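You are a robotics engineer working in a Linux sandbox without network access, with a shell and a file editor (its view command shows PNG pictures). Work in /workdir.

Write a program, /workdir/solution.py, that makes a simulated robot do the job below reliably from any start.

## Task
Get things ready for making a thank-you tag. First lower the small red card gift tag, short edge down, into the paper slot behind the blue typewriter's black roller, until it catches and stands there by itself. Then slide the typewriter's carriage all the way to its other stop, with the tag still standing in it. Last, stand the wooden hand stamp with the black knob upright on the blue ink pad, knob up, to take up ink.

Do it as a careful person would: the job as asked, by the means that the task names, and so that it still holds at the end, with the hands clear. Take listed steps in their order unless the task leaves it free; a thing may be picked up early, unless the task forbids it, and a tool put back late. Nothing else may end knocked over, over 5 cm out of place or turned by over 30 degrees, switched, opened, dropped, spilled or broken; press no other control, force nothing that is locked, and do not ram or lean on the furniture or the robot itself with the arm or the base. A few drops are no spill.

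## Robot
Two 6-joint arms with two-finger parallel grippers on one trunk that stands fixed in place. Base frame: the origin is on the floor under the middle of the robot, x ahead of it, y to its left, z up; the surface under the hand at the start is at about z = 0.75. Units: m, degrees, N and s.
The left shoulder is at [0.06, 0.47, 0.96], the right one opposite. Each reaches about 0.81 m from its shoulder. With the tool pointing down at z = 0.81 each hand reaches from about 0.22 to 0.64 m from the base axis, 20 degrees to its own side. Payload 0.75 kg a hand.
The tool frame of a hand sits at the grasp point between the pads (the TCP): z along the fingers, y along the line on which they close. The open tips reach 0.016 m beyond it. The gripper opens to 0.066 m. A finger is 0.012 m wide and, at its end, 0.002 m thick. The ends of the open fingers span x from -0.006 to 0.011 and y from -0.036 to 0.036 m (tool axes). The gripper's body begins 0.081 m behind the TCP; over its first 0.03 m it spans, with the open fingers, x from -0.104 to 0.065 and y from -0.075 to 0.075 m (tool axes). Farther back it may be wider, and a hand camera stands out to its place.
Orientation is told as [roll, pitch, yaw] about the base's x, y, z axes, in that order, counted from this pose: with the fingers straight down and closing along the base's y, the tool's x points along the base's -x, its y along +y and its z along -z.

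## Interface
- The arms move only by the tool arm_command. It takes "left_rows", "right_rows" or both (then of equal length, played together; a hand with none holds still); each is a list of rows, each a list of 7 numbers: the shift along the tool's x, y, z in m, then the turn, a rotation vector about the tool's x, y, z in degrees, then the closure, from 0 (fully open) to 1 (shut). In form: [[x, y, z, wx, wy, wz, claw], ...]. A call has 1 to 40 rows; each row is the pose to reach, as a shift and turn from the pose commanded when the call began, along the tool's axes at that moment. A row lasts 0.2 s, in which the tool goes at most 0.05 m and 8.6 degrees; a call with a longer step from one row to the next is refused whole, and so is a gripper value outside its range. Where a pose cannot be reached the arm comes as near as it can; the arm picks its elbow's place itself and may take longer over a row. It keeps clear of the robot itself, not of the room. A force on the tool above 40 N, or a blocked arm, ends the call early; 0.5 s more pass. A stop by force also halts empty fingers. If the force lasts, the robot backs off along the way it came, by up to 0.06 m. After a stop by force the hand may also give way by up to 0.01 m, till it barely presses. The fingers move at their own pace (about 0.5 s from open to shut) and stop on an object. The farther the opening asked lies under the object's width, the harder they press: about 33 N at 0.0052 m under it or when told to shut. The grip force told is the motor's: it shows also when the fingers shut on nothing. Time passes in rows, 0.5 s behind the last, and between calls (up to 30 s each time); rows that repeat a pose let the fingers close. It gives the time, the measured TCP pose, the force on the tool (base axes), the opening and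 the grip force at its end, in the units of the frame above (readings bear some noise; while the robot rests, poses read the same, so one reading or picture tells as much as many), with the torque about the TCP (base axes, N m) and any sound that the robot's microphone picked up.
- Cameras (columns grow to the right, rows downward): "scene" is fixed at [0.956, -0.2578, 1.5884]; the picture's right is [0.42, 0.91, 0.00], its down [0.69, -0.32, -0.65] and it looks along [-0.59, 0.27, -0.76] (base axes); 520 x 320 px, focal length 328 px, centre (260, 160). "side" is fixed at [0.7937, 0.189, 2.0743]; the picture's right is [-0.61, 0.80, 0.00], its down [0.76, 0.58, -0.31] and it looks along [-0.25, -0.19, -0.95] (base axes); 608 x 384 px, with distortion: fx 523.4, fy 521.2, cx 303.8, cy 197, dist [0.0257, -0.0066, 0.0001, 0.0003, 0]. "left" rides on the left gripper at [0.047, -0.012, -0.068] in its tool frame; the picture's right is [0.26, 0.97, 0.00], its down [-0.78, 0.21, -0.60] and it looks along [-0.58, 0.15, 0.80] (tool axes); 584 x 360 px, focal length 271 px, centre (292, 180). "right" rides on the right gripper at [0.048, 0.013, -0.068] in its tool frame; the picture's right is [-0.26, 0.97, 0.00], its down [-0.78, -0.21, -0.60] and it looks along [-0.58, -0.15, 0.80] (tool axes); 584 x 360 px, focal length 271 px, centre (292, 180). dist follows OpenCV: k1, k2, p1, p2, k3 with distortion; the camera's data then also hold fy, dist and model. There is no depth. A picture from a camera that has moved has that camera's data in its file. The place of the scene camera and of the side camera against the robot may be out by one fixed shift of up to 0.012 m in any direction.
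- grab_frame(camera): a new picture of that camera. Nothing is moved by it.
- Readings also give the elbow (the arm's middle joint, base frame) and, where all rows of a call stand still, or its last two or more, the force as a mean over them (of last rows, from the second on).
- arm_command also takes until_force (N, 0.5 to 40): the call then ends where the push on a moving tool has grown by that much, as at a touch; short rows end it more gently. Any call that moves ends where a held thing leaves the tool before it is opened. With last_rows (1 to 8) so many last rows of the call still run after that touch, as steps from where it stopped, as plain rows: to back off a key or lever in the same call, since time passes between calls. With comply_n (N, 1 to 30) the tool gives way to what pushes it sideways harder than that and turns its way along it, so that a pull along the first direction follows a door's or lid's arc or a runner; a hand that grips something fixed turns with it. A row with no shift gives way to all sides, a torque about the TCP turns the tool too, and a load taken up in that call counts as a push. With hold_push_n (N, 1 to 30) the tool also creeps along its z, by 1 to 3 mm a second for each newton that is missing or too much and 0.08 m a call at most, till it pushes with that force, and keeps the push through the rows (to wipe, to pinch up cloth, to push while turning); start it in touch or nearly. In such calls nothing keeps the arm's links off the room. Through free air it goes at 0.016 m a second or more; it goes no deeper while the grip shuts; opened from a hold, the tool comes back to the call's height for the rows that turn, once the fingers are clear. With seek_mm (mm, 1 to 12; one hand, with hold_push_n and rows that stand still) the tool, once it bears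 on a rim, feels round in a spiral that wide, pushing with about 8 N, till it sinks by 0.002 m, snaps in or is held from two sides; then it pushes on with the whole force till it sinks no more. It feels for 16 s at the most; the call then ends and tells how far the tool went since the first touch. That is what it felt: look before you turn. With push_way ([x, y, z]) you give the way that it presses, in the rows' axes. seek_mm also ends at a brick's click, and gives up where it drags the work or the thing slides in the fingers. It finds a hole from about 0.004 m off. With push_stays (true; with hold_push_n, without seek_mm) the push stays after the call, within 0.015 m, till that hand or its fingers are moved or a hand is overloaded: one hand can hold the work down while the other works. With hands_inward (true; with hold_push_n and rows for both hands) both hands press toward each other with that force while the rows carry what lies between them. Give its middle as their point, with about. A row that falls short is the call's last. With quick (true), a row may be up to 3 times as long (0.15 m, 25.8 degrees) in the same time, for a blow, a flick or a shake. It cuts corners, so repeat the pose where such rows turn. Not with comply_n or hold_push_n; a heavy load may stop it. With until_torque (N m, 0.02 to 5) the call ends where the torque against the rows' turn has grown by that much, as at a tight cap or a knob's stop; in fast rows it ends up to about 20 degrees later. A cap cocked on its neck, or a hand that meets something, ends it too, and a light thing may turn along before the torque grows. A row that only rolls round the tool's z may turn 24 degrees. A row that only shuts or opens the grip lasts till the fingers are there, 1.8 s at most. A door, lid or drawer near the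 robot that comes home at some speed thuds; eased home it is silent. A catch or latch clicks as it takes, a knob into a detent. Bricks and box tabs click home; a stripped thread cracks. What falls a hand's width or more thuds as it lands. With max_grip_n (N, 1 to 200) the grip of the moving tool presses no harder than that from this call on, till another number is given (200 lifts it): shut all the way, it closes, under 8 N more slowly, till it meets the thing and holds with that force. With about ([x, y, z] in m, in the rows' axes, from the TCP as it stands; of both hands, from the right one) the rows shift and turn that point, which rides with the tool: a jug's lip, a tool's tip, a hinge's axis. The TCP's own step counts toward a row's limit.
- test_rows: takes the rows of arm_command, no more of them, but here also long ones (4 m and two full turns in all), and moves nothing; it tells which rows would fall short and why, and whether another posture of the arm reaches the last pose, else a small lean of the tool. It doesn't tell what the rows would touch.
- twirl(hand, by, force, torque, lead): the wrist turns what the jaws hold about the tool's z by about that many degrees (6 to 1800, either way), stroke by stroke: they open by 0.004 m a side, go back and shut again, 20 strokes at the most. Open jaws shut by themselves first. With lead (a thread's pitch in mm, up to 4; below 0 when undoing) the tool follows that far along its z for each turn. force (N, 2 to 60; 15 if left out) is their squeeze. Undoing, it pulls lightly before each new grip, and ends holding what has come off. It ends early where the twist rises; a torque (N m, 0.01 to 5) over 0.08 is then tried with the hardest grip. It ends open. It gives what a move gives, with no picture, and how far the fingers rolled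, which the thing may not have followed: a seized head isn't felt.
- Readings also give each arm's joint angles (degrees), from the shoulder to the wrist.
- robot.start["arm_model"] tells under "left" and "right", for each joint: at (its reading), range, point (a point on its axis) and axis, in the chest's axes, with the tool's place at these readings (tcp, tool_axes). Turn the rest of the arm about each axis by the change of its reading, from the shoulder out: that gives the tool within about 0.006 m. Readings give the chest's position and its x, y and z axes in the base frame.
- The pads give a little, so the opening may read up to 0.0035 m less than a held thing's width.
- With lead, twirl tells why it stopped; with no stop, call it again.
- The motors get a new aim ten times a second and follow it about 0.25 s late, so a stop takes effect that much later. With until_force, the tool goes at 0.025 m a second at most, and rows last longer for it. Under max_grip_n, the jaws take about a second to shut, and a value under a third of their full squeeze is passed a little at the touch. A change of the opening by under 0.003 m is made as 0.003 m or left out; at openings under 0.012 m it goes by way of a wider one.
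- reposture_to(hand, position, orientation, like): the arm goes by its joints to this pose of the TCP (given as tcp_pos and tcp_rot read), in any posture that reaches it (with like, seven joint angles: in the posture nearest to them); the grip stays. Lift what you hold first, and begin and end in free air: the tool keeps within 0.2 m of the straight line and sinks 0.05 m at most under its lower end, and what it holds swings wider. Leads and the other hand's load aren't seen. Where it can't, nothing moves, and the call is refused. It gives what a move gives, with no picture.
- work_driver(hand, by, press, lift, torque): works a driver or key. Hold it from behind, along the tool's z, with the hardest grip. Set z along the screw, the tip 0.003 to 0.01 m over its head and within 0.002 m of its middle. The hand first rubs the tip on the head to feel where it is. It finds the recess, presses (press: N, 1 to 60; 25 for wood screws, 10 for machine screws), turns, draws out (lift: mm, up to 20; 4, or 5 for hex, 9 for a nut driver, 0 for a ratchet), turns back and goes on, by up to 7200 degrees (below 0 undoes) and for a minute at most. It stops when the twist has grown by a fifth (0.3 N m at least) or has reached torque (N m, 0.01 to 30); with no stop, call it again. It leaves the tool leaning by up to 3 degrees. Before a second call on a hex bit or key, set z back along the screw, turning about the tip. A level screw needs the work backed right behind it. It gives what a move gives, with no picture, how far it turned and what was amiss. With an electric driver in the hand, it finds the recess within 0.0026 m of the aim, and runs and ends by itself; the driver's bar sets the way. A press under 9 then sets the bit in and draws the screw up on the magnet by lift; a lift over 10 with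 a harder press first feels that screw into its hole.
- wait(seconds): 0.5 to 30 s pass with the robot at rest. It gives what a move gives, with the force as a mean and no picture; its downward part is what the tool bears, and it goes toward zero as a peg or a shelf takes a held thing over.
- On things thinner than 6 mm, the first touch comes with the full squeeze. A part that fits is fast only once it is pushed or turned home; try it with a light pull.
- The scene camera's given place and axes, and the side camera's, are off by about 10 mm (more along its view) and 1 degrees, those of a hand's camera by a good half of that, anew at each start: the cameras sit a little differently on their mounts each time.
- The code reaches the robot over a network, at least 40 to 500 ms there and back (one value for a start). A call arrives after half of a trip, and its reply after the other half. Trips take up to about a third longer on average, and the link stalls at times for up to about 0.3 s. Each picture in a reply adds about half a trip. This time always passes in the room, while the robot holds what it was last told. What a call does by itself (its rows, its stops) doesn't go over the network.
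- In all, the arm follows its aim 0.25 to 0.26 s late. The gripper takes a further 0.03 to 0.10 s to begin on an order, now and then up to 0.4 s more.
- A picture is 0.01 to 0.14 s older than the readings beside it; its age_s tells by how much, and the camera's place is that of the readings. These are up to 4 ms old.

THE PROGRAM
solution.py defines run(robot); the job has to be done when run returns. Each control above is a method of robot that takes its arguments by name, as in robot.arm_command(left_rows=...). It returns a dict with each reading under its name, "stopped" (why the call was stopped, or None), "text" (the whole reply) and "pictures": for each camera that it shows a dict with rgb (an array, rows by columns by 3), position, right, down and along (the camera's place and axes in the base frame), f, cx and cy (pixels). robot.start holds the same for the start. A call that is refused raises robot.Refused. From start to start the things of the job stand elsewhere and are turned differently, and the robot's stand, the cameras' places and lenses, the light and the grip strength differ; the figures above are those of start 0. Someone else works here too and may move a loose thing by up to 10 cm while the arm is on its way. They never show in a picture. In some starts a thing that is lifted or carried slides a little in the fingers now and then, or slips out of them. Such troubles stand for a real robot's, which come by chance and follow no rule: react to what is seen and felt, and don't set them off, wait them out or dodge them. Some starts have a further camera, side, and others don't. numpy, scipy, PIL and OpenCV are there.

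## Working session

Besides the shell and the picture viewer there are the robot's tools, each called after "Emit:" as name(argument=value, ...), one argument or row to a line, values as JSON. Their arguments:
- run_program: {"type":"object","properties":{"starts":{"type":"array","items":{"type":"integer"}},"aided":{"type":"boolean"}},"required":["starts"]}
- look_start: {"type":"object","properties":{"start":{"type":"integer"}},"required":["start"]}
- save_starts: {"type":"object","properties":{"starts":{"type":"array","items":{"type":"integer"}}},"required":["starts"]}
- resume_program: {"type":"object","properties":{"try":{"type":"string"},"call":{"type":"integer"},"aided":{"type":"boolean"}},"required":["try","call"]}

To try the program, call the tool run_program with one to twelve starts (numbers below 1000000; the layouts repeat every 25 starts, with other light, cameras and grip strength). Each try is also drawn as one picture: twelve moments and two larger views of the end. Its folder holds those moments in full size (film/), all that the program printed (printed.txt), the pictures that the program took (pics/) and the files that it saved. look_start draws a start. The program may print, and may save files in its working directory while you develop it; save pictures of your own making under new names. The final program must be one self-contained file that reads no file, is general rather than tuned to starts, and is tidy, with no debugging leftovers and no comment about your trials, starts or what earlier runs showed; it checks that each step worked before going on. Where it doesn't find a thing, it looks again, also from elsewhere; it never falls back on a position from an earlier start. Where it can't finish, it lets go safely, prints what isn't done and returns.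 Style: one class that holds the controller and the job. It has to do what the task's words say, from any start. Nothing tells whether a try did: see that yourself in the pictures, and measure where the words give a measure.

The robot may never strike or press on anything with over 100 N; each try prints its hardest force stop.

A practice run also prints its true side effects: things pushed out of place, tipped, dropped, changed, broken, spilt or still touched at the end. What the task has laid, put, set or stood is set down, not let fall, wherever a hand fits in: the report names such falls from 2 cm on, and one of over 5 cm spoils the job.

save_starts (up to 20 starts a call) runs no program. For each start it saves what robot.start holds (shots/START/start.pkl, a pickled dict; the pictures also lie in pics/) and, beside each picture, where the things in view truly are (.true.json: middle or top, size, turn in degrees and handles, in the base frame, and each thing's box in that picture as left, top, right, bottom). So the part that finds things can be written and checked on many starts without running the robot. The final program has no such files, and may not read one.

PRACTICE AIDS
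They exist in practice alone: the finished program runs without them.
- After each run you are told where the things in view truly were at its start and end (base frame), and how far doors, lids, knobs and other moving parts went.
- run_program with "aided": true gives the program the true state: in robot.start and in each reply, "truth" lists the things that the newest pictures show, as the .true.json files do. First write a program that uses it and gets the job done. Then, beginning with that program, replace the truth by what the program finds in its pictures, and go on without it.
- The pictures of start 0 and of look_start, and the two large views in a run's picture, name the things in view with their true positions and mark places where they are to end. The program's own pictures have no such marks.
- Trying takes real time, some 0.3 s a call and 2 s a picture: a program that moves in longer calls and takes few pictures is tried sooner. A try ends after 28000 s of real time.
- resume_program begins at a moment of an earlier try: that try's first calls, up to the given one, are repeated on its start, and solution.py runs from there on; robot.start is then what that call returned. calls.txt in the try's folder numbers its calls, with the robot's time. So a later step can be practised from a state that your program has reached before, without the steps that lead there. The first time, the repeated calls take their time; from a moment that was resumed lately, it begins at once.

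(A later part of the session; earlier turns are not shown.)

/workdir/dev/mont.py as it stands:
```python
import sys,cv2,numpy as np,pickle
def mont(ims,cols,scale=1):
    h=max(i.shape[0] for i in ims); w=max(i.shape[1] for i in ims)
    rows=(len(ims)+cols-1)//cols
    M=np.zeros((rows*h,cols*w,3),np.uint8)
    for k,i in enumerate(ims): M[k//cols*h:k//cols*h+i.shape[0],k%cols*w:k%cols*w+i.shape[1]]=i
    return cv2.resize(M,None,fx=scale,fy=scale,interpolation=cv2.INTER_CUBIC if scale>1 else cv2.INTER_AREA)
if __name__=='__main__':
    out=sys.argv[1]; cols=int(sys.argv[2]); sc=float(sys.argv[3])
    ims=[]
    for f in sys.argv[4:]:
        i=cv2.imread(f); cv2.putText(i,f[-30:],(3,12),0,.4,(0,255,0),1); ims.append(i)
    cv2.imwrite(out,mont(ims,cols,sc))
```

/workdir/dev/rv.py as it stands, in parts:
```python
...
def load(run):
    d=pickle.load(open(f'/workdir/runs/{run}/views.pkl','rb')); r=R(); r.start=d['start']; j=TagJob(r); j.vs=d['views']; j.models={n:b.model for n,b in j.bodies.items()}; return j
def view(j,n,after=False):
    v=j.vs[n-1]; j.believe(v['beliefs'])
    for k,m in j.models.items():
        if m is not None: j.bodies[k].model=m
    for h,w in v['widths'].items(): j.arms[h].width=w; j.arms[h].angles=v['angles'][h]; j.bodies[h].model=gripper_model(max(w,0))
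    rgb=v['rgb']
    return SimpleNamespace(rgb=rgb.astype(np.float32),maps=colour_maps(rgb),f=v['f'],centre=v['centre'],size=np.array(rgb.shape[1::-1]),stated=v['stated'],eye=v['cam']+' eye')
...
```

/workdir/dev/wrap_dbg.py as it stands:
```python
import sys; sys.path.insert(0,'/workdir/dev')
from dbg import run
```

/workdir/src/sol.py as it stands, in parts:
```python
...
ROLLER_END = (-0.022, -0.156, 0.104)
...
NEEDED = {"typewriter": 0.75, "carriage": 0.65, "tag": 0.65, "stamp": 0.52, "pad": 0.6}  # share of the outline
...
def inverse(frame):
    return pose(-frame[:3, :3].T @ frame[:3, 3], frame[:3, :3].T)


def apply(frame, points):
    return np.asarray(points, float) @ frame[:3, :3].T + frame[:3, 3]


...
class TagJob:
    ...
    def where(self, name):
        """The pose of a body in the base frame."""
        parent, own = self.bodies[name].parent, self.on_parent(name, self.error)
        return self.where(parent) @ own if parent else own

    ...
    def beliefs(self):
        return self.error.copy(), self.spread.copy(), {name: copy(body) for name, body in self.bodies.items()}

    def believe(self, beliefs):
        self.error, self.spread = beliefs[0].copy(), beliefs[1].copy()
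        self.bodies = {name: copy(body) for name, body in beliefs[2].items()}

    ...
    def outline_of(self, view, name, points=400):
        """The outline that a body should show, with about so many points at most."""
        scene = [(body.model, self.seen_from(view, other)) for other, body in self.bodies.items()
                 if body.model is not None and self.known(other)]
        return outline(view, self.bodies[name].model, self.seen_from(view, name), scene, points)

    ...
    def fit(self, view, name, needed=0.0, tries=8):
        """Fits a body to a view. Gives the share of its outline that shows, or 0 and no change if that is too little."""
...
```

Emit:
run_program(
  starts=[38,39,40,41,44,48],
)

```text
start 38: the program ran to its end; ended at 195 s after 129 calls; force stops 1, the hardest at 40 N; side effects: none; picture: runs/028_start38/film.png
truly, at the start (base frame, m): gift tag middle [0.53, -0.28, 0.819], turned -90.0 degrees; typewriter paper slot top [0.486, 0.0, 0.833], turned -90.0 degrees; typewriter carriage middle [0.469, 0.002, 0.846], slid to 0.0 (shut 0.0, open 0.09); thanks stamp middle [0.369, 0.344, 0.784], turned 33.0 degrees; blue ink pad middle [0.467, 0.42, 0.757], turned 83.0 degrees; digit 7 key middle [0.328, -0.023, 0.819], slid to -0.0 (shut 0.0, open 0.009); digit 8 key middle [0.328, -0.045, 0.819], slid to -0.0 (shut 0.0, open 0.009); digit 6 key middle [0.328, 0.0, 0.819], slid to -0.0 (shut 0.0, open 0.009); digit 9 key middle [0.328, -0.068, 0.819], slid to -0.0 (shut 0.0, open 0.009); digit 5 key middle [0.328, 0.022, 0.819], slid to -0.0 (shut 0.0, open 0.009); letter u key middle [0.307, -0.034, 0.81], slid to -0.0 (shut 0.0, open 0.009); letter y key middle [0.307, -0.011, 0.81], slid to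 -0.0 (shut 0.0, open 0.009); letter i key middle [0.307, -0.056, 0.81], slid to -0.0 (shut 0.0, open 0.009); letter t key middle [0.307, 0.011, 0.81], slid to -0.0 (shut 0.0, open 0.009); digit 0 key middle [0.328, -0.09, 0.819], slid to -0.0 (shut 0.0, open 0.009); digit 4 key middle [0.328, 0.045, 0.819], slid to -0.0 (shut 0.0, open 0.009)
truly, at the end (base frame, m): gift tag middle [0.489, 0.086, 0.883], turned -90.0 degrees; typewriter paper slot top [0.486, 0.09, 0.833], turned -90.0 degrees; typewriter carriage middle [0.469, 0.092, 0.846], slid to 0.09 (shut 0.0, open 0.09); thanks stamp middle [0.468, 0.42, 0.799], turned 67.0 degrees; blue ink pad middle [0.467, 0.42, 0.757], turned 83.0 degrees; gum arabic pot middle [0.53, -0.28, 0.784], turned -90.0 degrees; digit 1 key middle [0.328, 0.112, 0.819], slid to -0.0 (shut 0.0, open 0.009); letter p key middle [0.307, -0.101, 0.81], slid to -0.0 (shut 0.0, open 0.009); letter q key middle [0.307, 0.101, 0.81], slid to -0.0 (shut 0.0, open 0.009); digit 0 key middle [0.328, -0.09, 0.819], slid to -0.0 (shut 0.0, open 0.009); digit 2 key middle [0.328, 0.09, 0.819], slid to -0.0 (shut 0.0, open 0.009); letter a key middle [0.286, 0.09, 0.801], slid to -0.0 (shut 0.0, open 0.009); letter l key middle [0.286, -0.09, 0.801], slid to -0.0 (shut 0.0, open 0.009); letter o key middle [0.307, -0.079, 0.81], slid to -0.0 (shut 0.0, open 0.009); letter w key middle [0.307, 0.079, 0.81], slid to -0.0 (shut 0.0, open 0.009); digit 9 key middle [0.328, -0.068, 0.819], slid to -0.0 (shut 0.0, open 0.009)
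truly, parts that move: typewriter carriage slides from 0 (shut) to 90 (open) mm: 0 at the start, 0 to 90 on the way, 90 at the end; digit 7 key slides from 0 (shut) to 9 (open) mm: -0 at the start, -0 to -0 on the way, -0 at the end; digit 8 key slides from 0 (shut) to 9 (open) mm: -0 at the start, -0 to -0 on the way, -0 at the end; digit 6 key slides from 0 (shut) to 9 (open) mm: -0 at the start, -0 to -0 on the way, -0 at the end; digit 9 key slides from 0 (shut) to 9 (open) mm: -0 at the start, -0 to -0 on the way, -0 at the end; digit 5 key slides from 0 (shut) to 9 (open) mm: -0 at the start, -0 to -0 on the way, -0 at the end; letter u key slides from 0 (shut) to 9 (open) mm: -0 at the start, -0 to -0 on the way, -0 at the end; letter y key slides from 0 (shut) to 9 (open) mm: -0 at the start, -0 to -0 on the way, -0 at the end
The job is done.

start 39: the program ran to its end; ended at 278 s after 168 calls; force stops 0; side effects: typewriter carriage was not taken as far as it goes; picture: runs/028_start39/film.png
truly, at the start (base frame, m): gift tag middle [0.53, -0.33, 0.819], turned -90.0 degrees; typewriter paper slot top [0.486, -0.05, 0.833], turned -90.0 degrees; typewriter carriage middle [0.469, -0.048, 0.846], slid to 0.0 (shut 0.0, open 0.09); thanks stamp middle [0.348, 0.216, 0.784], turned 167.0 degrees; blue ink pad middle [0.468, 0.322, 0.757], turned -93.0 degrees; digit 6 key middle [0.328, -0.05, 0.819], slid to -0.0 (shut 0.0, open 0.009); digit 5 key middle [0.328, -0.027, 0.819], slid to -0.0 (shut 0.0, open 0.009); digit 7 key middle [0.328, -0.072, 0.819], slid to -0.0 (shut 0.0, open 0.009); digit 4 key middle [0.328, -0.005, 0.819], slid to -0.0 (shut 0.0, open 0.009); digit 8 key middle [0.328, -0.095, 0.819], slid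 to -0.0 (shut 0.0, open 0.009); letter t key middle [0.307, -0.039, 0.81], slid to -0.0 (shut 0.0, open 0.009); letter y key middle [0.307, -0.061, 0.81], slid to -0.0 (shut 0.0, open 0.009); letter r key middle [0.307, -0.016, 0.81], slid to -0.0 (shut 0.0, open 0.009); letter u key middle [0.307, -0.084, 0.81], slid to -0.0 (shut 0.0, open 0.009); digit 3 key middle [0.328, 0.018, 0.819], slid to -0.0 (shut 0.0, open 0.009); digit 9 key middle [0.328, -0.117, 0.819], slid to -0.0 (shut 0.0, open 0.009)
truly, at the end (base frame, m): gift tag middle [0.489, -0.055, 0.883], turned -90.0 degrees; typewriter paper slot top [0.486, -0.05, 0.833], turned -90.0 degrees; typewriter carriage middle [0.469, -0.048, 0.846], slid to 0.0 (shut 0.0, open 0.09); thanks stamp middle [0.348, 0.217, 0.784], turned 166.0 degrees; blue ink pad middle [0.468, 0.322, 0.757], turned -93.0 degrees; gum arabic pot middle [0.53, -0.33, 0.784], turned -90.0 degrees; letter p key middle [0.307, -0.151, 0.81], slid to -0.0 (shut 0.0, open 0.009); letter o key middle [0.307, -0.129, 0.81], slid to -0.0 (shut 0.0, open 0.009); digit 9 key middle [0.328, -0.117, 0.819], slid to -0.0 (shut 0.0, open 0.009); letter l key middle [0.286, -0.14, 0.801], slid to -0.0 (shut 0.0, open 0.009); letter i key middle [0.307, -0.106, 0.81], slid to -0.0 (shut 0.0, open 0.009); letter k key middle [0.286, -0.117, 0.801], slid to -0.0 (shut 0.0, open 0.009); letter j key middle [0.286, -0.095, 0.801], slid to -0.0 (shut 0.0, open 0.009); letter u key middle [0.307, -0.084, 0.81], slid to -0.0 (shut 0.0, open 0.009); digit 7 key middle [0.328, -0.072, 0.819], slid to -0.0 (shut 0.0, open 0.009); letter h key middle [0.286, -0.072, 0.801], slid to -0.0 (shut 0.0, open 0.009)
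truly, parts that move: typewriter carriage slides from 0 (shut) to 90 (open) mm: 0 at the start, 0 to 0 on the way, 0 at the end; digit 6 key slides from 0 (shut) to 9 (open) mm: -0 at the start, -0 to -0 on the way, -0 at the end; digit 5 key slides from 0 (shut) to 9 (open) mm: -0 at the start, -0 to -0 on the way, -0 at the end; digit 7 key slides from 0 (shut) to 9 (open) mm: -0 at the start, -0 to -0 on the way, -0 at the end; digit 4 key slides from 0 (shut) to 9 (open) mm: -0 at the start, -0 to -0 on the way, -0 at the end; digit 8 key slides from 0 (shut) to 9 (open) mm: -0 at the start, -0 to -0 on the way, -0 at the end; letter t key slides from 0 (shut) to 9 (open) mm: -0 at the start, -0 to -0 on the way, -0 at the end; letter y key slides from 0 (shut) to 9 (open) mm: -0 at the start, -0 to -0 on the way, -0 at the end
Setback: the typewriter does not show where it was.
Setback: the typewriter does not show where it was.
Setback: the typewriter does not show where it was.
Setback: the typewriter does not show where it was.
Setback: the typewriter does not show where it was.
Setback: the typewriter does not show where it was.
Not done: sliding the carriage to its other stop; standing the stamp on the ink pad; making sure that the tag and the carriage have stayed.

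start 40: the program ran to its end; ended at 278 s after 165 calls; force stops 0; side effects: typewriter carriage was not taken as far as it goes; picture: runs/028_start40/film.png
truly, at the start (base frame, m): gift tag middle [0.53, -0.38, 0.819], turned -90.0 degrees; typewriter paper slot top [0.486, -0.1, 0.833], turned -90.0 degrees; typewriter carriage middle [0.469, -0.098, 0.846], slid to 0.0 (shut 0.0, open 0.09); thanks stamp middle [0.399, 0.128, 0.784], turned -46.0 degrees; blue ink pad middle [0.459, 0.344, 0.757], turned -80.0 degrees; digit 1 key middle [0.328, 0.012, 0.819], slid to -0.0 (shut 0.0, open 0.009); digit 2 key middle [0.328, -0.01, 0.819], slid to -0.0 (shut 0.0, open 0.009); letter q key middle [0.307, 0.001, 0.81], slid to -0.0 (shut 0.0, open 0.009); digit 3 key middle [0.328, -0.033, 0.819], slid to -0.0 (shut 0.0, open 0.009); letter w key middle [0.307, -0.021, 0.81], slid to -0.0 (shut 0.0, open 0.009); letter a key middle [0.286, -0.01, 0.801], slid to -0.0 (shut 0.0, open 0.009); digit 6 key middle [0.328, -0.1, 0.819], slid to -0.0 (shut 0.0, open 0.009); digit 5 key middle [0.328, -0.078, 0.819], slid to -0.0 (shut 0.0, open 0.009); digit 4 key middle [0.328, -0.055, 0.819], slid to -0.0 (shut 0.0, open 0.009); letter e key middle [0.307, -0.044, 0.81], slid to -0.0 (shut 0.0, open 0.009); digit 7 key middle [0.328, -0.123, 0.819], slid to -0.0 (shut 0.0, open 0.009)
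truly, at the end (base frame, m): gift tag middle [0.483, -0.105, 0.883], turned -90.0 degrees; typewriter paper slot top [0.486, -0.1, 0.833], turned -90.0 degrees; typewriter carriage middle [0.469, -0.098, 0.846], slid to 0.0 (shut 0.0, open 0.09); thanks stamp middle [0.398, 0.13, 0.784], turned -45.0 degrees; blue ink pad middle [0.459, 0.344, 0.757], turned -80.0 degrees; gum arabic pot middle [0.53, -0.38, 0.784], turned -90.0 degrees; digit 0 key middle [0.328, -0.19, 0.819], slid to -0.0 (shut 0.0, open 0.009); letter p key middle [0.307, -0.201, 0.81], slid to -0.0 (shut 0.0, open 0.009); digit 9 key middle [0.328, -0.168, 0.819], slid to -0.0 (shut 0.0, open 0.009); letter o key middle [0.307, -0.179, 0.81], slid to -0.0 (shut 0.0, open 0.009); letter l key middle [0.286, -0.19, 0.801], slid to -0.0 (shut 0.0, open 0.009); letter i key middle [0.307, -0.156, 0.81], slid to -0.0 (shut 0.0, open 0.009); digit 8 key middle [0.328, -0.145, 0.819], slid to -0.0 (shut 0.0, open 0.009); letter k key middle [0.286, -0.168, 0.801], slid to -0.0 (shut 0.0, open 0.009); letter u key middle [0.307, -0.134, 0.81], slid to -0.0 (shut 0.0, open 0.009); letter j key middle [0.286, -0.145, 0.801], slid to -0.0 (shut 0.0, open 0.009)
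truly, parts that move: typewriter carriage slides from 0 (shut) to 90 (open) mm: 0 at the start, 0 to 0 on the way, 0 at the end; digit 1 key slides from 0 (shut) to 9 (open) mm: -0 at the start, -0 to -0 on the way, -0 at the end; digit 2 key slides from 0 (shut) to 9 (open) mm: -0 at the start, -0 to -0 on the way, -0 at the end; letter q key slides from 0 (shut) to 9 (open) mm: -0 at the start, -0 to -0 on the way, -0 at the end; digit 3 key slides from 0 (shut) to 9 (open) mm: -0 at the start, -0 to -0 on the way, -0 at the end; letter w key slides from 0 (shut) to 9 (open) mm: -0 at the start, -0 to -0 on the way, -0 at the end; letter a key slides from 0 (shut) to 9 (open) mm: -0 at the start, -0 to -0 on the way, -0 at the end; digit 6 key slides from 0 (shut) to 9 (open) mm: -0 at the start, -0 to -0 on the way, -0 at the end
Setback: the typewriter does not show where it was.
Setback: the typewriter does not show where it was.
Setback: the typewriter does not show where it was.
Setback: the typewriter does not show where it was.
Setback: the typewriter does not show where it was.
Setback: the typewriter does not show where it was.
Not done: sliding the carriage to its other stop; standing the stamp on the ink pad; making sure that the tag and the carriage have stayed.

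start 41: the program ran to its end; ended at 212 s after 127 calls; force stops 0; side effects: none; picture: runs/028_start41/film.png
truly, at the start (base frame, m): gift tag middle [0.53, -0.28, 0.819], turned -90.0 degrees; typewriter paper slot top [0.486, 0.0, 0.833], turned -90.0 degrees; typewriter carriage middle [0.469, 0.002, 0.846], slid to 0.0 (shut 0.0, open 0.09); thanks stamp middle [0.354, 0.318, 0.784], turned -176.0 degrees; blue ink pad middle [0.543, 0.318, 0.757], turned 10.0 degrees; digit 8 key middle [0.328, -0.045, 0.819], slid to -0.0 (shut 0.0, open 0.009); digit 7 key middle [0.328, -0.023, 0.819], slid to -0.0 (shut 0.0, open 0.009); digit 9 key middle [0.328, -0.068, 0.819], slid to -0.0 (shut 0.0, open 0.009); digit 6 key middle [0.328, 0.0, 0.819], slid to -0.0 (shut 0.0, open 0.009); digit 0 key middle [0.328, -0.09, 0.819], slid to -0.0 (shut 0.0, open 0.009); letter u key middle [0.307, -0.034, 0.81], slid to -0.0 (shut 0.0, open 0.009); letter i key middle [0.307, -0.056, 0.81], slid to -0.0 (shut 0.0, open 0.009); letter y key middle [0.307, -0.011, 0.81], slid to -0.0 (shut 0.0, open 0.009); digit 5 key middle [0.328, 0.022, 0.819], slid to -0.0 (shut 0.0, open 0.009); letter o key middle [0.307, -0.079, 0.81], slid to -0.0 (shut 0.0, open 0.009); letter t key middle [0.307, 0.011, 0.81], slid to -0.0 (shut 0.0, open 0.009)
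truly, at the end (base frame, m): gift tag middle [0.483, 0.085, 0.883], turned -90.0 degrees; typewriter paper slot top [0.486, 0.09, 0.833], turned -90.0 degrees; typewriter carriage middle [0.469, 0.092, 0.846], slid to 0.09 (shut 0.0, open 0.09); thanks stamp middle [0.545, 0.319, 0.799], turned -169.0 degrees; blue ink pad middle [0.543, 0.318, 0.757], turned 10.0 degrees; gum arabic pot middle [0.53, -0.28, 0.784], turned -90.0 degrees; digit 1 key middle [0.328, 0.112, 0.819], slid to -0.0 (shut 0.0, open 0.009); letter p key middle [0.307, -0.101, 0.81], slid to -0.0 (shut 0.0, open 0.009); digit 0 key middle [0.328, -0.09, 0.819], slid to -0.0 (shut 0.0, open 0.009); letter q key middle [0.307, 0.101, 0.81], slid to -0.0 (shut 0.0, open 0.009); digit 2 key middle [0.328, 0.09, 0.819], slid to -0.0 (shut 0.0, open 0.009); letter l key middle [0.286, -0.09, 0.801], slid to -0.0 (shut 0.0, open 0.009); letter o key middle [0.307, -0.079, 0.81], slid to -0.0 (shut 0.0, open 0.009); digit 9 key middle [0.328, -0.068, 0.819], slid to -0.0 (shut 0.0, open 0.009); letter a key middle [0.286, 0.09, 0.801], slid to -0.0 (shut 0.0, open 0.009); letter w key middle [0.307, 0.079, 0.81], slid to -0.0 (shut 0.0, open 0.009)
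truly, parts that move: typewriter carriage slides from 0 (shut) to 90 (open) mm: 0 at the start, 0 to 90 on the way, 90 at the end; digit 8 key slides from 0 (shut) to 9 (open) mm: -0 at the start, -0 to -0 on the way, -0 at the end; digit 7 key slides from 0 (shut) to 9 (open) mm: -0 at the start, -0 to -0 on the way, -0 at the end; digit 9 key slides from 0 (shut) to 9 (open) mm: -0 at the start, -0 to -0 on the way, -0 at the end; digit 6 key slides from 0 (shut) to 9 (open) mm: -0 at the start, -0 to -0 on the way, -0 at the end; digit 0 key slides from 0 (shut) to 9 (open) mm: -0 at the start, -0 to -0 on the way, -0 at the end; letter u key slides from 0 (shut) to 9 (open) mm: -0 at the start, -0 to -0 on the way, -0 at the end; letter i key slides from 0 (shut) to 9 (open) mm: -0 at the start, -0 to -0 on the way, -0 at the end
The job is done.

start 44: the program ran to its end; ended at 201 s after 124 calls; force stops 0; side effects: none; picture: runs/028_start44/film.png
truly, at the start (base frame, m): gift tag middle [0.53, -0.33, 0.819], turned -90.0 degrees; typewriter paper slot top [0.486, -0.05, 0.833], turned -90.0 degrees; typewriter carriage middle [0.469, -0.048, 0.846], slid to 0.0 (shut 0.0, open 0.09); thanks stamp middle [0.307, 0.198, 0.784], turned -110.0 degrees; blue ink pad middle [0.453, 0.222, 0.757], turned -36.0 degrees; digit 7 key middle [0.328, -0.073, 0.819], slid to -0.0 (shut 0.0, open 0.009); digit 8 key middle [0.328, -0.095, 0.819], slid to -0.0 (shut 0.0, open 0.009); digit 6 key middle [0.328, -0.05, 0.819], slid to -0.0 (shut 0.0, open 0.009); digit 9 key middle [0.328, -0.118, 0.819], slid to -0.0 (shut 0.0, open 0.009); digit 5 key middle [0.328, -0.028, 0.819], slid to -0.0 (shut 0.0, open 0.009); digit 0 key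 middle [0.328, -0.14, 0.819], slid to -0.0 (shut 0.0, open 0.009); letter u key middle [0.307, -0.084, 0.81], slid to -0.0 (shut 0.0, open 0.009); letter y key middle [0.307, -0.061, 0.81], slid to -0.0 (shut 0.0, open 0.009); letter i key middle [0.307, -0.106, 0.81], slid to -0.0 (shut 0.0, open 0.009); letter t key middle [0.307, -0.039, 0.81], slid to -0.0 (shut 0.0, open 0.009); letter o key middle [0.307, -0.129, 0.81], slid to -0.0 (shut 0.0, open 0.009)
truly, at the end (base frame, m): gift tag middle [0.489, 0.034, 0.883], turned -90.0 degrees; typewriter paper slot top [0.486, 0.04, 0.833], turned -90.0 degrees; typewriter carriage middle [0.469, 0.042, 0.846], slid to 0.0896 (shut 0.0, open 0.09); thanks stamp middle [0.463, 0.229, 0.799], turned -36.0 degrees; blue ink pad middle [0.453, 0.222, 0.757], turned -36.0 degrees; gum arabic pot middle [0.53, -0.33, 0.784], turned -90.0 degrees; digit 0 key middle [0.328, -0.14, 0.819], slid to -0.0 (shut 0.0, open 0.009); letter p key middle [0.307, -0.151, 0.81], slid to -0.0 (shut 0.0, open 0.009); letter o key middle [0.307, -0.129, 0.81], slid to -0.0 (shut 0.0, open 0.009); digit 9 key middle [0.328, -0.118, 0.819], slid to -0.0 (shut 0.0, open 0.009); letter l key middle [0.286, -0.14, 0.801], slid to -0.0 (shut 0.0, open 0.009); letter i key middle [0.307, -0.106, 0.81], slid to -0.0 (shut 0.0, open 0.009); letter k key middle [0.286, -0.118, 0.801], slid to -0.0 (shut 0.0, open 0.009); digit 8 key middle [0.328, -0.095, 0.819], slid to -0.0 (shut 0.0, open 0.009); letter j key middle [0.286, -0.095, 0.801], slid to -0.0 (shut 0.0, open 0.009); letter u key middle [0.307, -0.084, 0.81], slid to -0.0 (shut 0.0, open 0.009)
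truly, parts that move: typewriter carriage slides from 0 (shut) to 90 (open) mm: 0 at the start, 0 to 89.6 on the way, 89.6 at the end; digit 7 key slides from 0 (shut) to 9 (open) mm: -0 at the start, -0 to -0 on the way, -0 at the end; digit 8 key slides from 0 (shut) to 9 (open) mm: -0 at the start, -0 to -0 on the way, -0 at the end; digit 6 key slides from 0 (shut) to 9 (open) mm: -0 at the start, -0 to -0 on the way, -0 at the end; digit 9 key slides from 0 (shut) to 9 (open) mm: -0 at the start, -0 to -0 on the way, -0 at the end; digit 5 key slides from 0 (shut) to 9 (open) mm: -0 at the start, -0 to -0 on the way, -0 at the end; digit 0 key slides from 0 (shut) to 9 (open) mm: -0 at the start, -0 to -0 on the way, -0 at the end; letter u key slides from 0 (shut) to 9 (open) mm: -0 at the start, -0 to -0 on the way, -0 at the end
The job is done.

start 48: the program ran to its end; ended at 203 s after 125 calls; force stops 1, the hardest at 40 N; side effects: none; picture: runs/028_start48/film.png
truly, at the start (base frame, m): gift tag middle [0.58, -0.33, 0.819], turned -90.0 degrees; typewriter paper slot top [0.536, -0.05, 0.833], turned -90.0 degrees; typewriter carriage middle [0.519, -0.048, 0.846], slid to 0.0 (shut 0.0, open 0.09); thanks stamp middle [0.34, 0.144, 0.784], turned -6.0 degrees; blue ink pad middle [0.47, 0.254, 0.757], turned -170.0 degrees; digit 7 key middle [0.378, -0.073, 0.819], slid to -0.0 (shut 0.0, open 0.009); digit 6 key middle [0.378, -0.05, 0.819], slid to -0.0 (shut 0.0, open 0.009); digit 8 key middle [0.378, -0.095, 0.819], slid to -0.0 (shut 0.0, open 0.009); letter y key middle [0.357, -0.061, 0.81], slid to -0.0 (shut 0.0, open 0.009); digit 5 key middle [0.378, -0.028, 0.819], slid to -0.0 (shut 0.0, open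 0.009); letter u key middle [0.357, -0.084, 0.81], slid to -0.0 (shut 0.0, open 0.009); letter t key middle [0.357, -0.039, 0.81], slid to -0.0 (shut 0.0, open 0.009); letter i key middle [0.357, -0.106, 0.81], slid to -0.0 (shut 0.0, open 0.009); digit 9 key middle [0.378, -0.118, 0.819], slid to -0.0 (shut 0.0, open 0.009); letter h key middle [0.336, -0.073, 0.801], slid to -0.0 (shut 0.0, open 0.009); letter g key middle [0.336, -0.05, 0.801], slid to -0.0 (shut 0.0, open 0.009)
truly, at the end (base frame, m): gift tag middle [0.533, 0.037, 0.883], turned -90.0 degrees; typewriter paper slot top [0.536, 0.04, 0.833], turned -90.0 degrees; typewriter carriage middle [0.519, 0.042, 0.846], slid to 0.09 (shut 0.0, open 0.09); thanks stamp middle [0.467, 0.256, 0.799], turned 25.0 degrees; blue ink pad middle [0.47, 0.254, 0.757], turned -170.0 degrees; gum arabic pot middle [0.58, -0.33, 0.784], turned -90.0 degrees; letter p key middle [0.357, -0.151, 0.81], slid to -0.0 (shut 0.0, open 0.009); digit 0 key middle [0.378, -0.14, 0.819], slid to -0.0 (shut 0.0, open 0.009); letter l key middle [0.336, -0.14, 0.801], slid to -0.0 (shut 0.0, open 0.009); letter o key middle [0.357, -0.129, 0.81], slid to -0.0 (shut 0.0, open 0.009); digit 9 key middle [0.378, -0.117, 0.819], slid to -0.0 (shut 0.0, open 0.009); letter k key middle [0.336, -0.117, 0.801], slid to -0.0 (shut 0.0, open 0.009); letter i key middle [0.357, -0.106, 0.81], slid to -0.0 (shut 0.0, open 0.009); digit 8 key middle [0.378, -0.095, 0.819], slid to -0.0 (shut 0.0, open 0.009); letter m key middle [0.315, -0.106, 0.792], slid to -0.0 (shut 0.0, open 0.009); letter j key middle [0.336, -0.095, 0.801], slid to -0.0 (shut 0.0, open 0.009)
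truly, parts that move: typewriter carriage slides from 0 (shut) to 90 (open) mm: 0 at the start, 0 to 90 on the way, 90 at the end; digit 7 key slides from 0 (shut) to 9 (open) mm: -0 at the start, -0 to -0 on the way, -0 at the end; digit 6 key slides from 0 (shut) to 9 (open) mm: -0 at the start, -0 to -0 on the way, -0 at the end; digit 8 key slides from 0 (shut) to 9 (open) mm: -0 at the start, -0 to -0 on the way, -0 at the end; letter y key slides from 0 (shut) to 9 (open) mm: -0 at the start, -0 to -0 on the way, -0 at the end; digit 5 key slides from 0 (shut) to 9 (open) mm: -0 at the start, -0 to -0 on the way, -0 at the end; letter u key slides from 0 (shut) to 9 (open) mm: -0 at the start, -0 to -0 on the way, -0 at the end; letter t key slides from 0 (shut) to 9 (open) mm: -0 at the start, -0 to -0 on the way, -0 at the end
The job is done.
```

```bash
cd /workdir; cp dev/wrap_dbg.py solution.py; cat runs/028_start39/calls.txt | sed -n 60,100p | cut -c1-150
```

```text
60 95.6 s arm_command
61 97.4 s reposture_to
62 99.9 s reposture_to
63 100.1 s grab_frame
64 103.5 s reposture_to
65 103.7 s grab_frame
66 106.2 s reposture_to
67 106.4 s grab_frame
68 121.4 s reposture_to
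69 123.1 s arm_command
70 124.6 s arm_command
71 124.8 s grab_frame
72 126.5 s arm_command
73 126.7 s grab_frame
74 128.4 s arm_command
75 128.6 s grab_frame
76 130.9 s arm_command
77 132.0 s arm_command
78 134.0 s arm_command
79 135.5 s arm_command
80 135.7 s grab_frame
81 138.3 s reposture_to
82 140.1 s arm_command
83 141.6 s arm_command
84 141.8 s grab_frame
85 146.3 s arm_command
86 146.5 s grab_frame
87 148.7 s reposture_to
88 150.6 s reposture_to
89 150.8 s grab_frame
90 152.0 s grab_frame
91 154.8 s reposture_to
92 156.3 s arm_command
93 157.8 s arm_command
94 158.0 s grab_frame
95 162.9 s arm_command
96 163.1 s grab_frame
97 164.6 s reposture_to
98 166.4 s reposture_to
99 166.6 s grab_frame
100 167.8 s grab_frame
```

Emit:
run_program(
  starts=[39,40],
)

```text
start 39: the program ran to its end; ended at 296 s after 167 calls; force stops 0; side effects: typewriter carriage was not taken as far as it goes; picture: runs/029_start39/film.png
truly, at the start (base frame, m): gift tag middle [0.53, -0.33, 0.819], turned -90.0 degrees; typewriter paper slot top [0.486, -0.05, 0.833], turned -90.0 degrees; typewriter carriage middle [0.469, -0.048, 0.846], slid to 0.0 (shut 0.0, open 0.09); thanks stamp middle [0.348, 0.216, 0.784], turned 167.0 degrees; blue ink pad middle [0.468, 0.322, 0.757], turned -93.0 degrees; digit 6 key middle [0.328, -0.05, 0.819], slid to -0.0 (shut 0.0, open 0.009); digit 5 key middle [0.328, -0.027, 0.819], slid to -0.0 (shut 0.0, open 0.009); digit 7 key middle [0.328, -0.072, 0.819], slid to -0.0 (shut 0.0, open 0.009); digit 4 key middle [0.328, -0.005, 0.819], slid to -0.0 (shut 0.0, open 0.009); digit 8 key middle [0.328, -0.095, 0.819], slid to -0.0 (shut 0.0, open 0.009); letter t key middle [0.307, -0.039, 0.81], slid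 to -0.0 (shut 0.0, open 0.009); letter y key middle [0.307, -0.061, 0.81], slid to -0.0 (shut 0.0, open 0.009); letter r key middle [0.307, -0.016, 0.81], slid to -0.0 (shut 0.0, open 0.009); letter u key middle [0.307, -0.084, 0.81], slid to -0.0 (shut 0.0, open 0.009); digit 3 key middle [0.328, 0.018, 0.819], slid to -0.0 (shut 0.0, open 0.009); digit 9 key middle [0.328, -0.117, 0.819], slid to -0.0 (shut 0.0, open 0.009)
truly, at the end (base frame, m): gift tag middle [0.489, -0.054, 0.883], turned -90.0 degrees; typewriter paper slot top [0.486, -0.05, 0.833], turned -90.0 degrees; typewriter carriage middle [0.469, -0.048, 0.846], slid to 0.0 (shut 0.0, open 0.09); thanks stamp middle [0.348, 0.215, 0.784], turned 167.0 degrees; blue ink pad middle [0.468, 0.322, 0.757], turned -93.0 degrees; gum arabic pot middle [0.53, -0.33, 0.784], turned -90.0 degrees; letter p key middle [0.307, -0.151, 0.81], slid to -0.0 (shut 0.0, open 0.009); letter o key middle [0.307, -0.129, 0.81], slid to -0.0 (shut 0.0, open 0.009); digit 9 key middle [0.328, -0.117, 0.819], slid to -0.0 (shut 0.0, open 0.009); letter l key middle [0.286, -0.14, 0.801], slid to -0.0 (shut 0.0, open 0.009); letter i key middle [0.307, -0.106, 0.81], slid to -0.0 (shut 0.0, open 0.009); letter k key middle [0.286, -0.117, 0.801], slid to -0.0 (shut 0.0, open 0.009); letter j key middle [0.286, -0.095, 0.801], slid to -0.0 (shut 0.0, open 0.009); letter u key middle [0.307, -0.084, 0.81], slid to -0.0 (shut 0.0, open 0.009); digit 7 key middle [0.328, -0.072, 0.819], slid to -0.0 (shut 0.0, open 0.009); letter h key middle [0.286, -0.072, 0.801], slid to -0.0 (shut 0.0, open 0.009)
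truly, parts that move: typewriter carriage slides from 0 (shut) to 90 (open) mm: 0 at the start, 0 to 0 on the way, 0 at the end; digit 6 key slides from 0 (shut) to 9 (open) mm: -0 at the start, -0 to -0 on the way, -0 at the end; digit 5 key slides from 0 (shut) to 9 (open) mm: -0 at the start, -0 to -0 on the way, -0 at the end; digit 7 key slides from 0 (shut) to 9 (open) mm: -0 at the start, -0 to -0 on the way, -0 at the end; digit 4 key slides from 0 (shut) to 9 (open) mm: -0 at the start, -0 to -0 on the way, -0 at the end; digit 8 key slides from 0 (shut) to 9 (open) mm: -0 at the start, -0 to -0 on the way, -0 at the end; letter t key slides from 0 (shut) to 9 (open) mm: -0 at the start, -0 to -0 on the way, -0 at the end; letter y key slides from 0 (shut) to 9 (open) mm: -0 at the start, -0 to -0 on the way, -0 at the end
[slide_carriage pic 35] Setback: the typewriter does not show where it was.
[slide_carriage pic 39] Setback: the typewriter does not show where it was.
[slide_carriage pic 45] Setback: the typewriter does not show where it was.
[slide_carriage pic 51] Setback: the typewriter does not show where it was.
[slide_carriage pic 57] Setback: the typewriter does not show where it was.
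[slide_carriage pic 63] Setback: the typewriter does not show where it was.
Not done: sliding the carriage to its other stop; standing the stamp on the ink pad; making sure that the tag and the carriage have stayed.

start 40: the program ran to its end; ended at 294 s after 165 calls; force stops 0; side effects: typewriter carriage was not taken as far as it goes; picture: runs/029_start40/film.png
truly, at the start (base frame, m): gift tag middle [0.53, -0.38, 0.819], turned -90.0 degrees; typewriter paper slot top [0.486, -0.1, 0.833], turned -90.0 degrees; typewriter carriage middle [0.469, -0.098, 0.846], slid to 0.0 (shut 0.0, open 0.09); thanks stamp middle [0.399, 0.128, 0.784], turned -46.0 degrees; blue ink pad middle [0.459, 0.344, 0.757], turned -80.0 degrees; digit 1 key middle [0.328, 0.012, 0.819], slid to -0.0 (shut 0.0, open 0.009); digit 2 key middle [0.328, -0.01, 0.819], slid to -0.0 (shut 0.0, open 0.009); letter q key middle [0.307, 0.001, 0.81], slid to -0.0 (shut 0.0, open 0.009); digit 3 key middle [0.328, -0.033, 0.819], slid to -0.0 (shut 0.0, open 0.009); letter w key middle [0.307, -0.021, 0.81], slid to -0.0 (shut 0.0, open 0.009); letter a key middle [0.286, -0.01, 0.801], slid to -0.0 (shut 0.0, open 0.009); digit 6 key middle [0.328, -0.1, 0.819], slid to -0.0 (shut 0.0, open 0.009); digit 5 key middle [0.328, -0.078, 0.819], slid to -0.0 (shut 0.0, open 0.009); digit 4 key middle [0.328, -0.055, 0.819], slid to -0.0 (shut 0.0, open 0.009); letter e key middle [0.307, -0.044, 0.81], slid to -0.0 (shut 0.0, open 0.009); digit 7 key middle [0.328, -0.123, 0.819], slid to -0.0 (shut 0.0, open 0.009)
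truly, at the end (base frame, m): gift tag middle [0.489, -0.104, 0.883], turned -90.0 degrees; typewriter paper slot top [0.486, -0.1, 0.833], turned -90.0 degrees; typewriter carriage middle [0.469, -0.098, 0.846], slid to 0.0 (shut 0.0, open 0.09); thanks stamp middle [0.4, 0.129, 0.784], turned -45.0 degrees; blue ink pad middle [0.459, 0.344, 0.757], turned -80.0 degrees; gum arabic pot middle [0.53, -0.38, 0.784], turned -90.0 degrees; digit 0 key middle [0.328, -0.19, 0.819], slid to -0.0 (shut 0.0, open 0.009); letter p key middle [0.307, -0.201, 0.81], slid to -0.0 (shut 0.0, open 0.009); digit 9 key middle [0.328, -0.168, 0.819], slid to -0.0 (shut 0.0, open 0.009); letter o key middle [0.307, -0.179, 0.81], slid to -0.0 (shut 0.0, open 0.009); letter l key middle [0.286, -0.19, 0.801], slid to -0.0 (shut 0.0, open 0.009); letter i key middle [0.307, -0.156, 0.81], slid to -0.0 (shut 0.0, open 0.009); digit 8 key middle [0.328, -0.145, 0.819], slid to -0.0 (shut 0.0, open 0.009); letter k key middle [0.286, -0.168, 0.801], slid to -0.0 (shut 0.0, open 0.009); letter u key middle [0.307, -0.134, 0.81], slid to -0.0 (shut 0.0, open 0.009); letter j key middle [0.286, -0.145, 0.801], slid to -0.0 (shut 0.0, open 0.009)
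truly, parts that move: typewriter carriage slides from 0 (shut) to 90 (open) mm: 0 at the start, 0 to 0 on the way, 0 at the end; digit 1 key slides from 0 (shut) to 9 (open) mm: -0 at the start, -0 to -0 on the way, -0 at the end; digit 2 key slides from 0 (shut) to 9 (open) mm: -0 at the start, -0 to -0 on the way, -0 at the end; letter q key slides from 0 (shut) to 9 (open) mm: -0 at the start, -0 to -0 on the way, -0 at the end; digit 3 key slides from 0 (shut) to 9 (open) mm: -0 at the start, -0 to -0 on the way, -0 at the end; letter w key slides from 0 (shut) to 9 (open) mm: -0 at the start, -0 to -0 on the way, -0 at the end; letter a key slides from 0 (shut) to 9 (open) mm: -0 at the start, -0 to -0 on the way, -0 at the end; digit 6 key slides from 0 (shut) to 9 (open) mm: -0 at the start, -0 to -0 on the way, -0 at the end
[slide_carriage pic 35] Setback: the typewriter does not show where it was.
[slide_carriage pic 39] Setback: the typewriter does not show where it was.
[slide_carriage pic 45] Setback: the typewriter does not show where it was.
[slide_carriage pic 51] Setback: the typewriter does not show where it was.
[slide_carriage pic 57] Setback: the typewriter does not show where it was.
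[slide_carriage pic 63] Setback: the typewriter does not show where it was.
Not done: sliding the carriage to its other stop; standing the stamp on the ink pad; making sure that the tag and the carriage have stayed.
```

```bash
cd /workdir; for s in 39 40; do grep -n -B14 -m1 "TROUBLE" runs/029_start$s/log.txt | cut -c1-210; done; python dev/mont.py view/m.png 2 0.6 runs/029_start39/v35.jpg runs/029_start40/v35.jpg runs/029_start39/v39.jpg runs/027_start36/v30.jpg
```

```text
156-PIC 33 left
157-   refi stamp      0.95 344.1 214.8 748.2 rot  -0.0  -0.1 166.1 | q   0.8   0.3  -0.3  -2.2   0.7   1.3 | h   1.6   0.1   3.6  -0.4   0.5   0.1
158-l grip 0 0.0233 32.2 F    -2     2     6 
159-l glide   343   215   812 | e   1.7  -1.0   0.4 0.3 | q    41    21   111     2    47    26 | lag -0.05  2.26  0.68 -0.10 -0.40  0.13 | F    -2     3   -11  t 141 
160-l glide   344   217   895 | e  -0.5   0.3  -0.2 0.5 | q    41    11   107     2    60    27 | lag  0.20  2.28  0.76 -0.28 -0.18  0.10 | F    -2     1   -10  t 143 
161-l glide   343   218  1000 | e  -1.0   1.6   0.7 0.4 | q    40     4    95     3    79    27 | lag -0.07  1.78  1.24  0.08 -0.42 -0.16 | F    -0     1    -9  t 145 
162-PIC 34 left
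163-   refi stamp      0.93 343.2 219.0 949.8 rot   0.1   0.3 167.9 err  -1.1   0.1  -4.1  -0.2   0.5   1.1 | q   0.8   0.3  -0.3  -2.2   0.7   1.3 | h   1.6   0.1   3.6  -0.4   0.5   0.1
164-STEP slide_carriage
165-r swing   460  -246  1005 | e   0.3   0.8 -17.2 2.6 | q    13    11   100    45    60    76 | lag  0.17  2.40 -0.47 -0.70  0.68 -0.04 | F    16     4     0  t 148 
166-r grip 0.045 0.0454 0.1 F    15     4    -1 
167-r glide   459  -222   895 | e   0.5  -0.0   1.5 0.4 | q    17    19   108    57    45    61 | lag -0.09 -0.00 -0.01 -0.57  0.26  0.55 | F     3    -0     6  t 151 
168-PIC 35 right
169-   fit  typewriter 0.00 481.9 -51.0 750.9 rot  -0.0   0.1  -0.2 | q  -0.4   0.0   0.1   0.7   1.4   3.5 | h   2.0   0.1  -0.9   0.2  -0.2   0.0
170:TROUBLE Trouble('the typewriter does not show where it was') ['slide_carriage', 'push_carriage', 'watch_typewriter']
158-PIC 33 left
159-   refi stamp      0.90 404.5 130.7 749.4 rot  -0.3  -0.0 134.4 | q  -0.7  -0.1  -0.2   1.1  -0.7  -2.7 | h   0.5   1.8   2.9   0.0   0.5   0.2
160-l grip 0 0.0232 23.1 F     1     0     6 
161-l glide   403   130   815 | e  -1.3  -0.1  -2.7 0.2 | q    46    37    84    -2    61    47 | lag  0.13  2.50  0.94 -0.02 -0.35  0.07 | F    -2     2    -8  t 135 
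162-l glide   405   131   896 | e  -0.7   0.1  -2.7 0.1 | q    45    30    79    -2    72    46 | lag  0.28  2.50  1.28 -0.39 -0.70  0.30 | F    -3     3   -10  t 137 
163-l glide   404   131  1000 | e  -0.1   1.4  -2.4 0.4 | q    45    26    65    -1    90    46 | lag  0.00  2.29  1.86  0.02 -1.02  0.03 | F    -3     2    -8  t 138 
164-PIC 34 left
165-   refi stamp      0.94 405.1 131.5 944.6 rot   0.5   0.5 133.1 err  -1.3  -0.5  -2.0   0.2   0.5  -0.2 | q  -0.7  -0.1  -0.2   1.1  -0.7  -2.8 | h   0.5   1.8   2.9   0.0   0.5   0.2
166-STEP slide_carriage
167-r swing   467  -295  1006 | e  -0.7   0.1  -2.1 0.9 | q     7     9   101    43    66    74 | lag  0.16  0.28 -0.23 -0.61  0.31 -0.19 | F     2     0     5  t 141 
168-r grip 0.045 0.0456 0.0 F     1     1     5 
169-r glide   468  -270   896 | e  -1.4  -1.5   1.1 0.5 | q    10    18   110    54    51    58 | lag -0.28 -0.12  0.27 -0.24  0.15 -0.09 | F     5    -1     6  t 144 
170-PIC 35 right
171-   fit  typewriter 0.00 491.0 -99.9 751.5 rot  -0.0  -0.2  -0.3 | q  -1.1   0.1  -0.1   2.5  -0.7   0.6 | h   1.5  -0.0  -0.1   0.3  -0.1  -0.2
172:TROUBLE Trouble('the typewriter does not show where it was') ['slide_carriage', 'push_carriage', 'watch_typewriter']
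```

View /workdir/view/m.png

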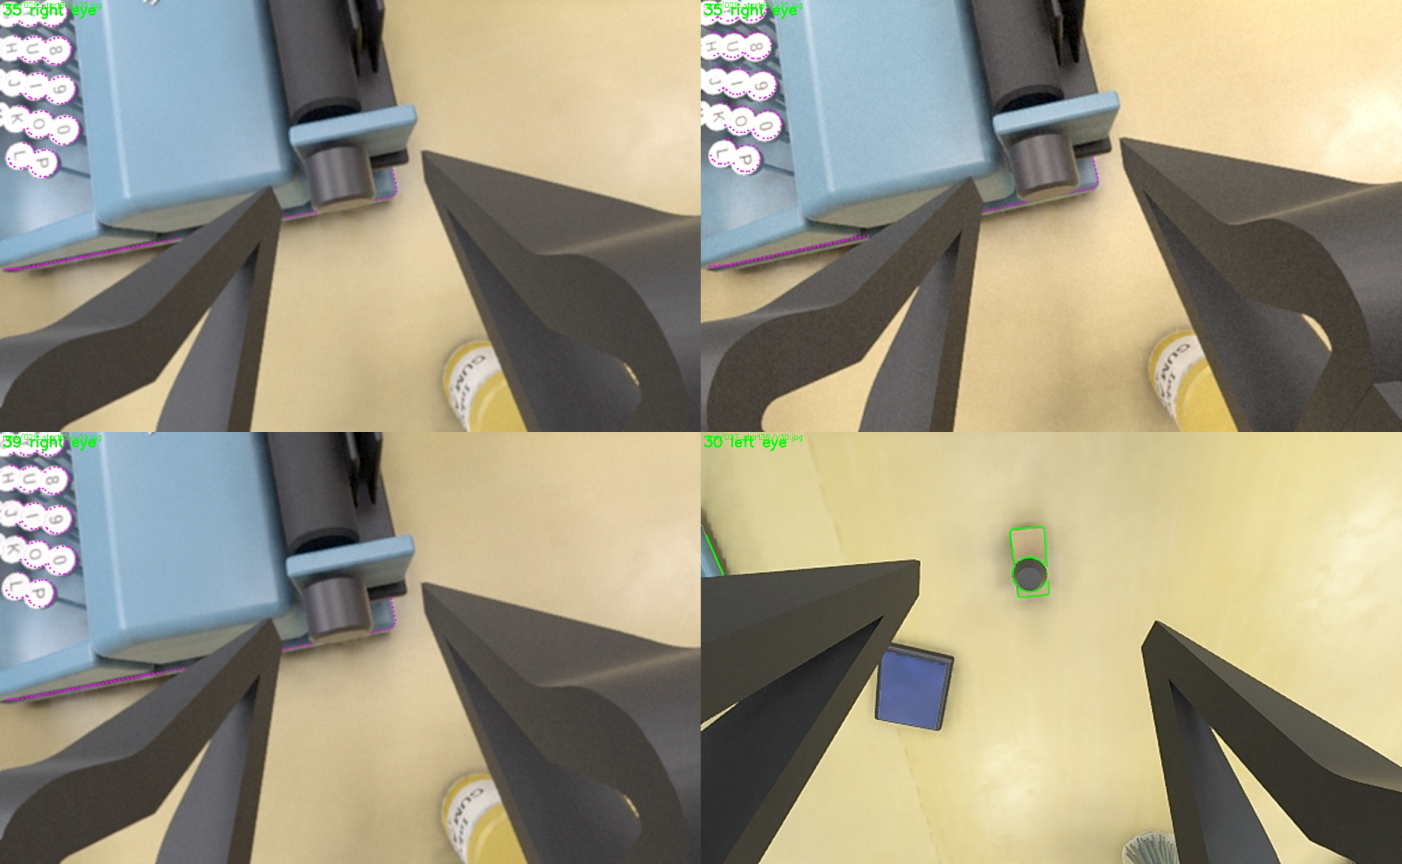

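```bash
cd /workdir; cat dev/rv.py; cat > dev/t_knob.py <<'E'
import sys,glob,re; from rv import *
for run in sorted(glob.glob('/workdir/runs/02[679]_*')):
    L=open(run+'/log.txt').read().split('\n')
    i=[k for k,l in enumerate(L) if l.startswith('r grip 0.045')]
    if not i: continue
    n=int([l for l in L[i[0]:] if l.startswith('PIC')][0].split()[1])
    j=load(run.split('/')[-1]); v=view(j,n); b=j.beliefs()
    import sol
    old=dict(sol.NEEDED); sol.NEEDED.update(typewriter=0,carriage=0)
    a=j.fit(v,'typewriter'); c=j.fit(v,'carriage'); p1=(inverse(j.where('right'))@j.where('carriage')); n1=len(j.outline_of(v,'typewriter').points); n2=len(j.outline_of(v,'carriage').points)
    j.believe(b); c2=j.fit(v,'carriage'); p2=(inverse(j.where('right'))@j.where('carriage')); sol.NEEDED.update(old)
    print(run[-11:],n,f'tw {a:.2f} ({n1}) car {c:.2f} ({n2}) | car alone {c2:.2f}',(1000*(apply(p1,ROLLER_END)-apply(p2,ROLLER_END))).round(1))
E
cd dev; python t_knob.py
```

```text
import sys,pickle; sys.path.insert(0,'/workdir/src'); sys.path.insert(0,'/workdir/dev')
import sol; from sol import *
f=lambda v,n=1:' '.join(f'{a:5.{n}f}' for a in v)
class R: pass
def load(run):
    d=pickle.load(open(f'/workdir/runs/{run}/views.pkl','rb')); r=R(); r.start=d['start']; j=TagJob(r); j.vs=d['views']; j.models={n:b.model for n,b in j.bodies.items()}; return j
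def view(j,n,after=False):
    v=j.vs[n-1]; j.believe(v['beliefs'])
    for k,m in j.models.items():
        if m is not None: j.bodies[k].model=m
    for h,w in v['widths'].items(): j.arms[h].width=w; j.arms[h].angles=v['angles'][h]; j.bodies[h].model=gripper_model(max(w,0))
    rgb=v['rgb']
    return SimpleNamespace(rgb=rgb.astype(np.float32),maps=colour_maps(rgb),f=v['f'],centre=v['centre'],size=np.array(rgb.shape[1::-1]),stated=v['stated'],eye=v['cam']+' eye')
def show(j,v,names,path,z=2):
    im=(255*(v.rgb[...,::-1]/255)**.75).astype(np.uint8); im=cv2.resize(im,None,fx=z,fy=z,interpolation=cv2.INTER_CUBIC)
    for n in names:
        for p in j.outline_of(v,n).pixels: cv2.circle(im,tuple(int(round(a*8)) for a in (p+.5)*z-.5),8,(0,255,0),-1,cv2.LINE_AA,3)
    cv2.imwrite(path,im)
def show2(j,v,names,z=2):
    im=(255*(v.rgb[...,::-1]/255)**.75).astype(np.uint8); im=cv2.resize(im,None,fx=z,fy=z,interpolation=cv2.INTER_CUBIC)
    for n in names:
        line=j.outline_of(v,n,900); o,c=find_edges(v,line,3)
        for p,a,b in zip(line.pixels,o,c): cv2.circle(im,tuple(int(round(a*8)) for a in (p+.5)*z-.5),11,(255,0,255) if b<.3 else (0,0,255) if abs(a)>1.5 else (0,255,0),-1,cv2.LINE_AA,3)
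    return im
026_start43 49 tw 0.86 (243) car 0.87 (269) | car alone 0.82 [ 0.1  0.2 -0.3]
026_start45 31 tw 0.97 (196) car 0.81 (355) | car alone 0.80 [ 0.1 -0.  -0.2]
026_start46 31 tw 0.90 (206) car 0.86 (310) | car alone 0.90 [ 0.1 -0.  -0.1]
026_start47 31 tw 0.92 (239) car 0.84 (335) | car alone 0.81 [ 0.1  0.2 -0.5]
027_start26 36 tw 0.97 (253) car 0.87 (359) | car alone 0.88 [ 0.4  0.4 -1.1]
027_start27 31 tw 0.99 (204) car 0.93 (308) | car alone 0.94 [ 0.2  0.1 -0.6]
027_start28 36 tw 0.85 (241) car 0.88 (300) | car alone 0.86 [ 0.2 -0.1 -0.3]
027_start29 32 tw 0.89 (243) car 0.84 (351) | car alone 0.84 [ 0.1  0.2 -0.5]
027_start30 31 tw 0.86 (246) car 0.86 (326) | car alone 0.83 [ 0.1  0.1 -0.4]
027_start31 31 tw 0.98 (248) car 0.97 (282) | car alone 0.92 [ 0.1  0.1 -0.3]
027_start32 31 tw 0.88 (250) car 0.83 (280) | car alone 0.84 [ 0.1  0.1 -0.3]
027_start33 35 tw 0.97 (209) car 0.90 (347) | car alone 0.91 [ 0.2  0.1 -0.8]
027_start34 35 tw 0.80 (219) car 0.75 (354) | car alone 0.75 [ 0.   0.1 -0.2]
027_start35 31 tw 0.90 (198) car 0.77 (303) | car alone 0.74 [ 0.1  0.2 -0.4]
027_start36 31 tw 0.93 (209) car 0.76 (353) | car alone 0.77 [ 0.1  0.  -0.5]
027_start37 35 tw 0.91 (186) car 0.73 (352) | car alone 0.73 [ 0.   0.  -0.3]
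029_start39 35 tw 0.74 (244) car 0.71 (293) | car alone 0.70 [ 0.2  0.2 -0.8]
029_start40 35 tw 0.67 (254) car 0.67 (276) | car alone 0.68 [-0.   0.1 -0.4]
```

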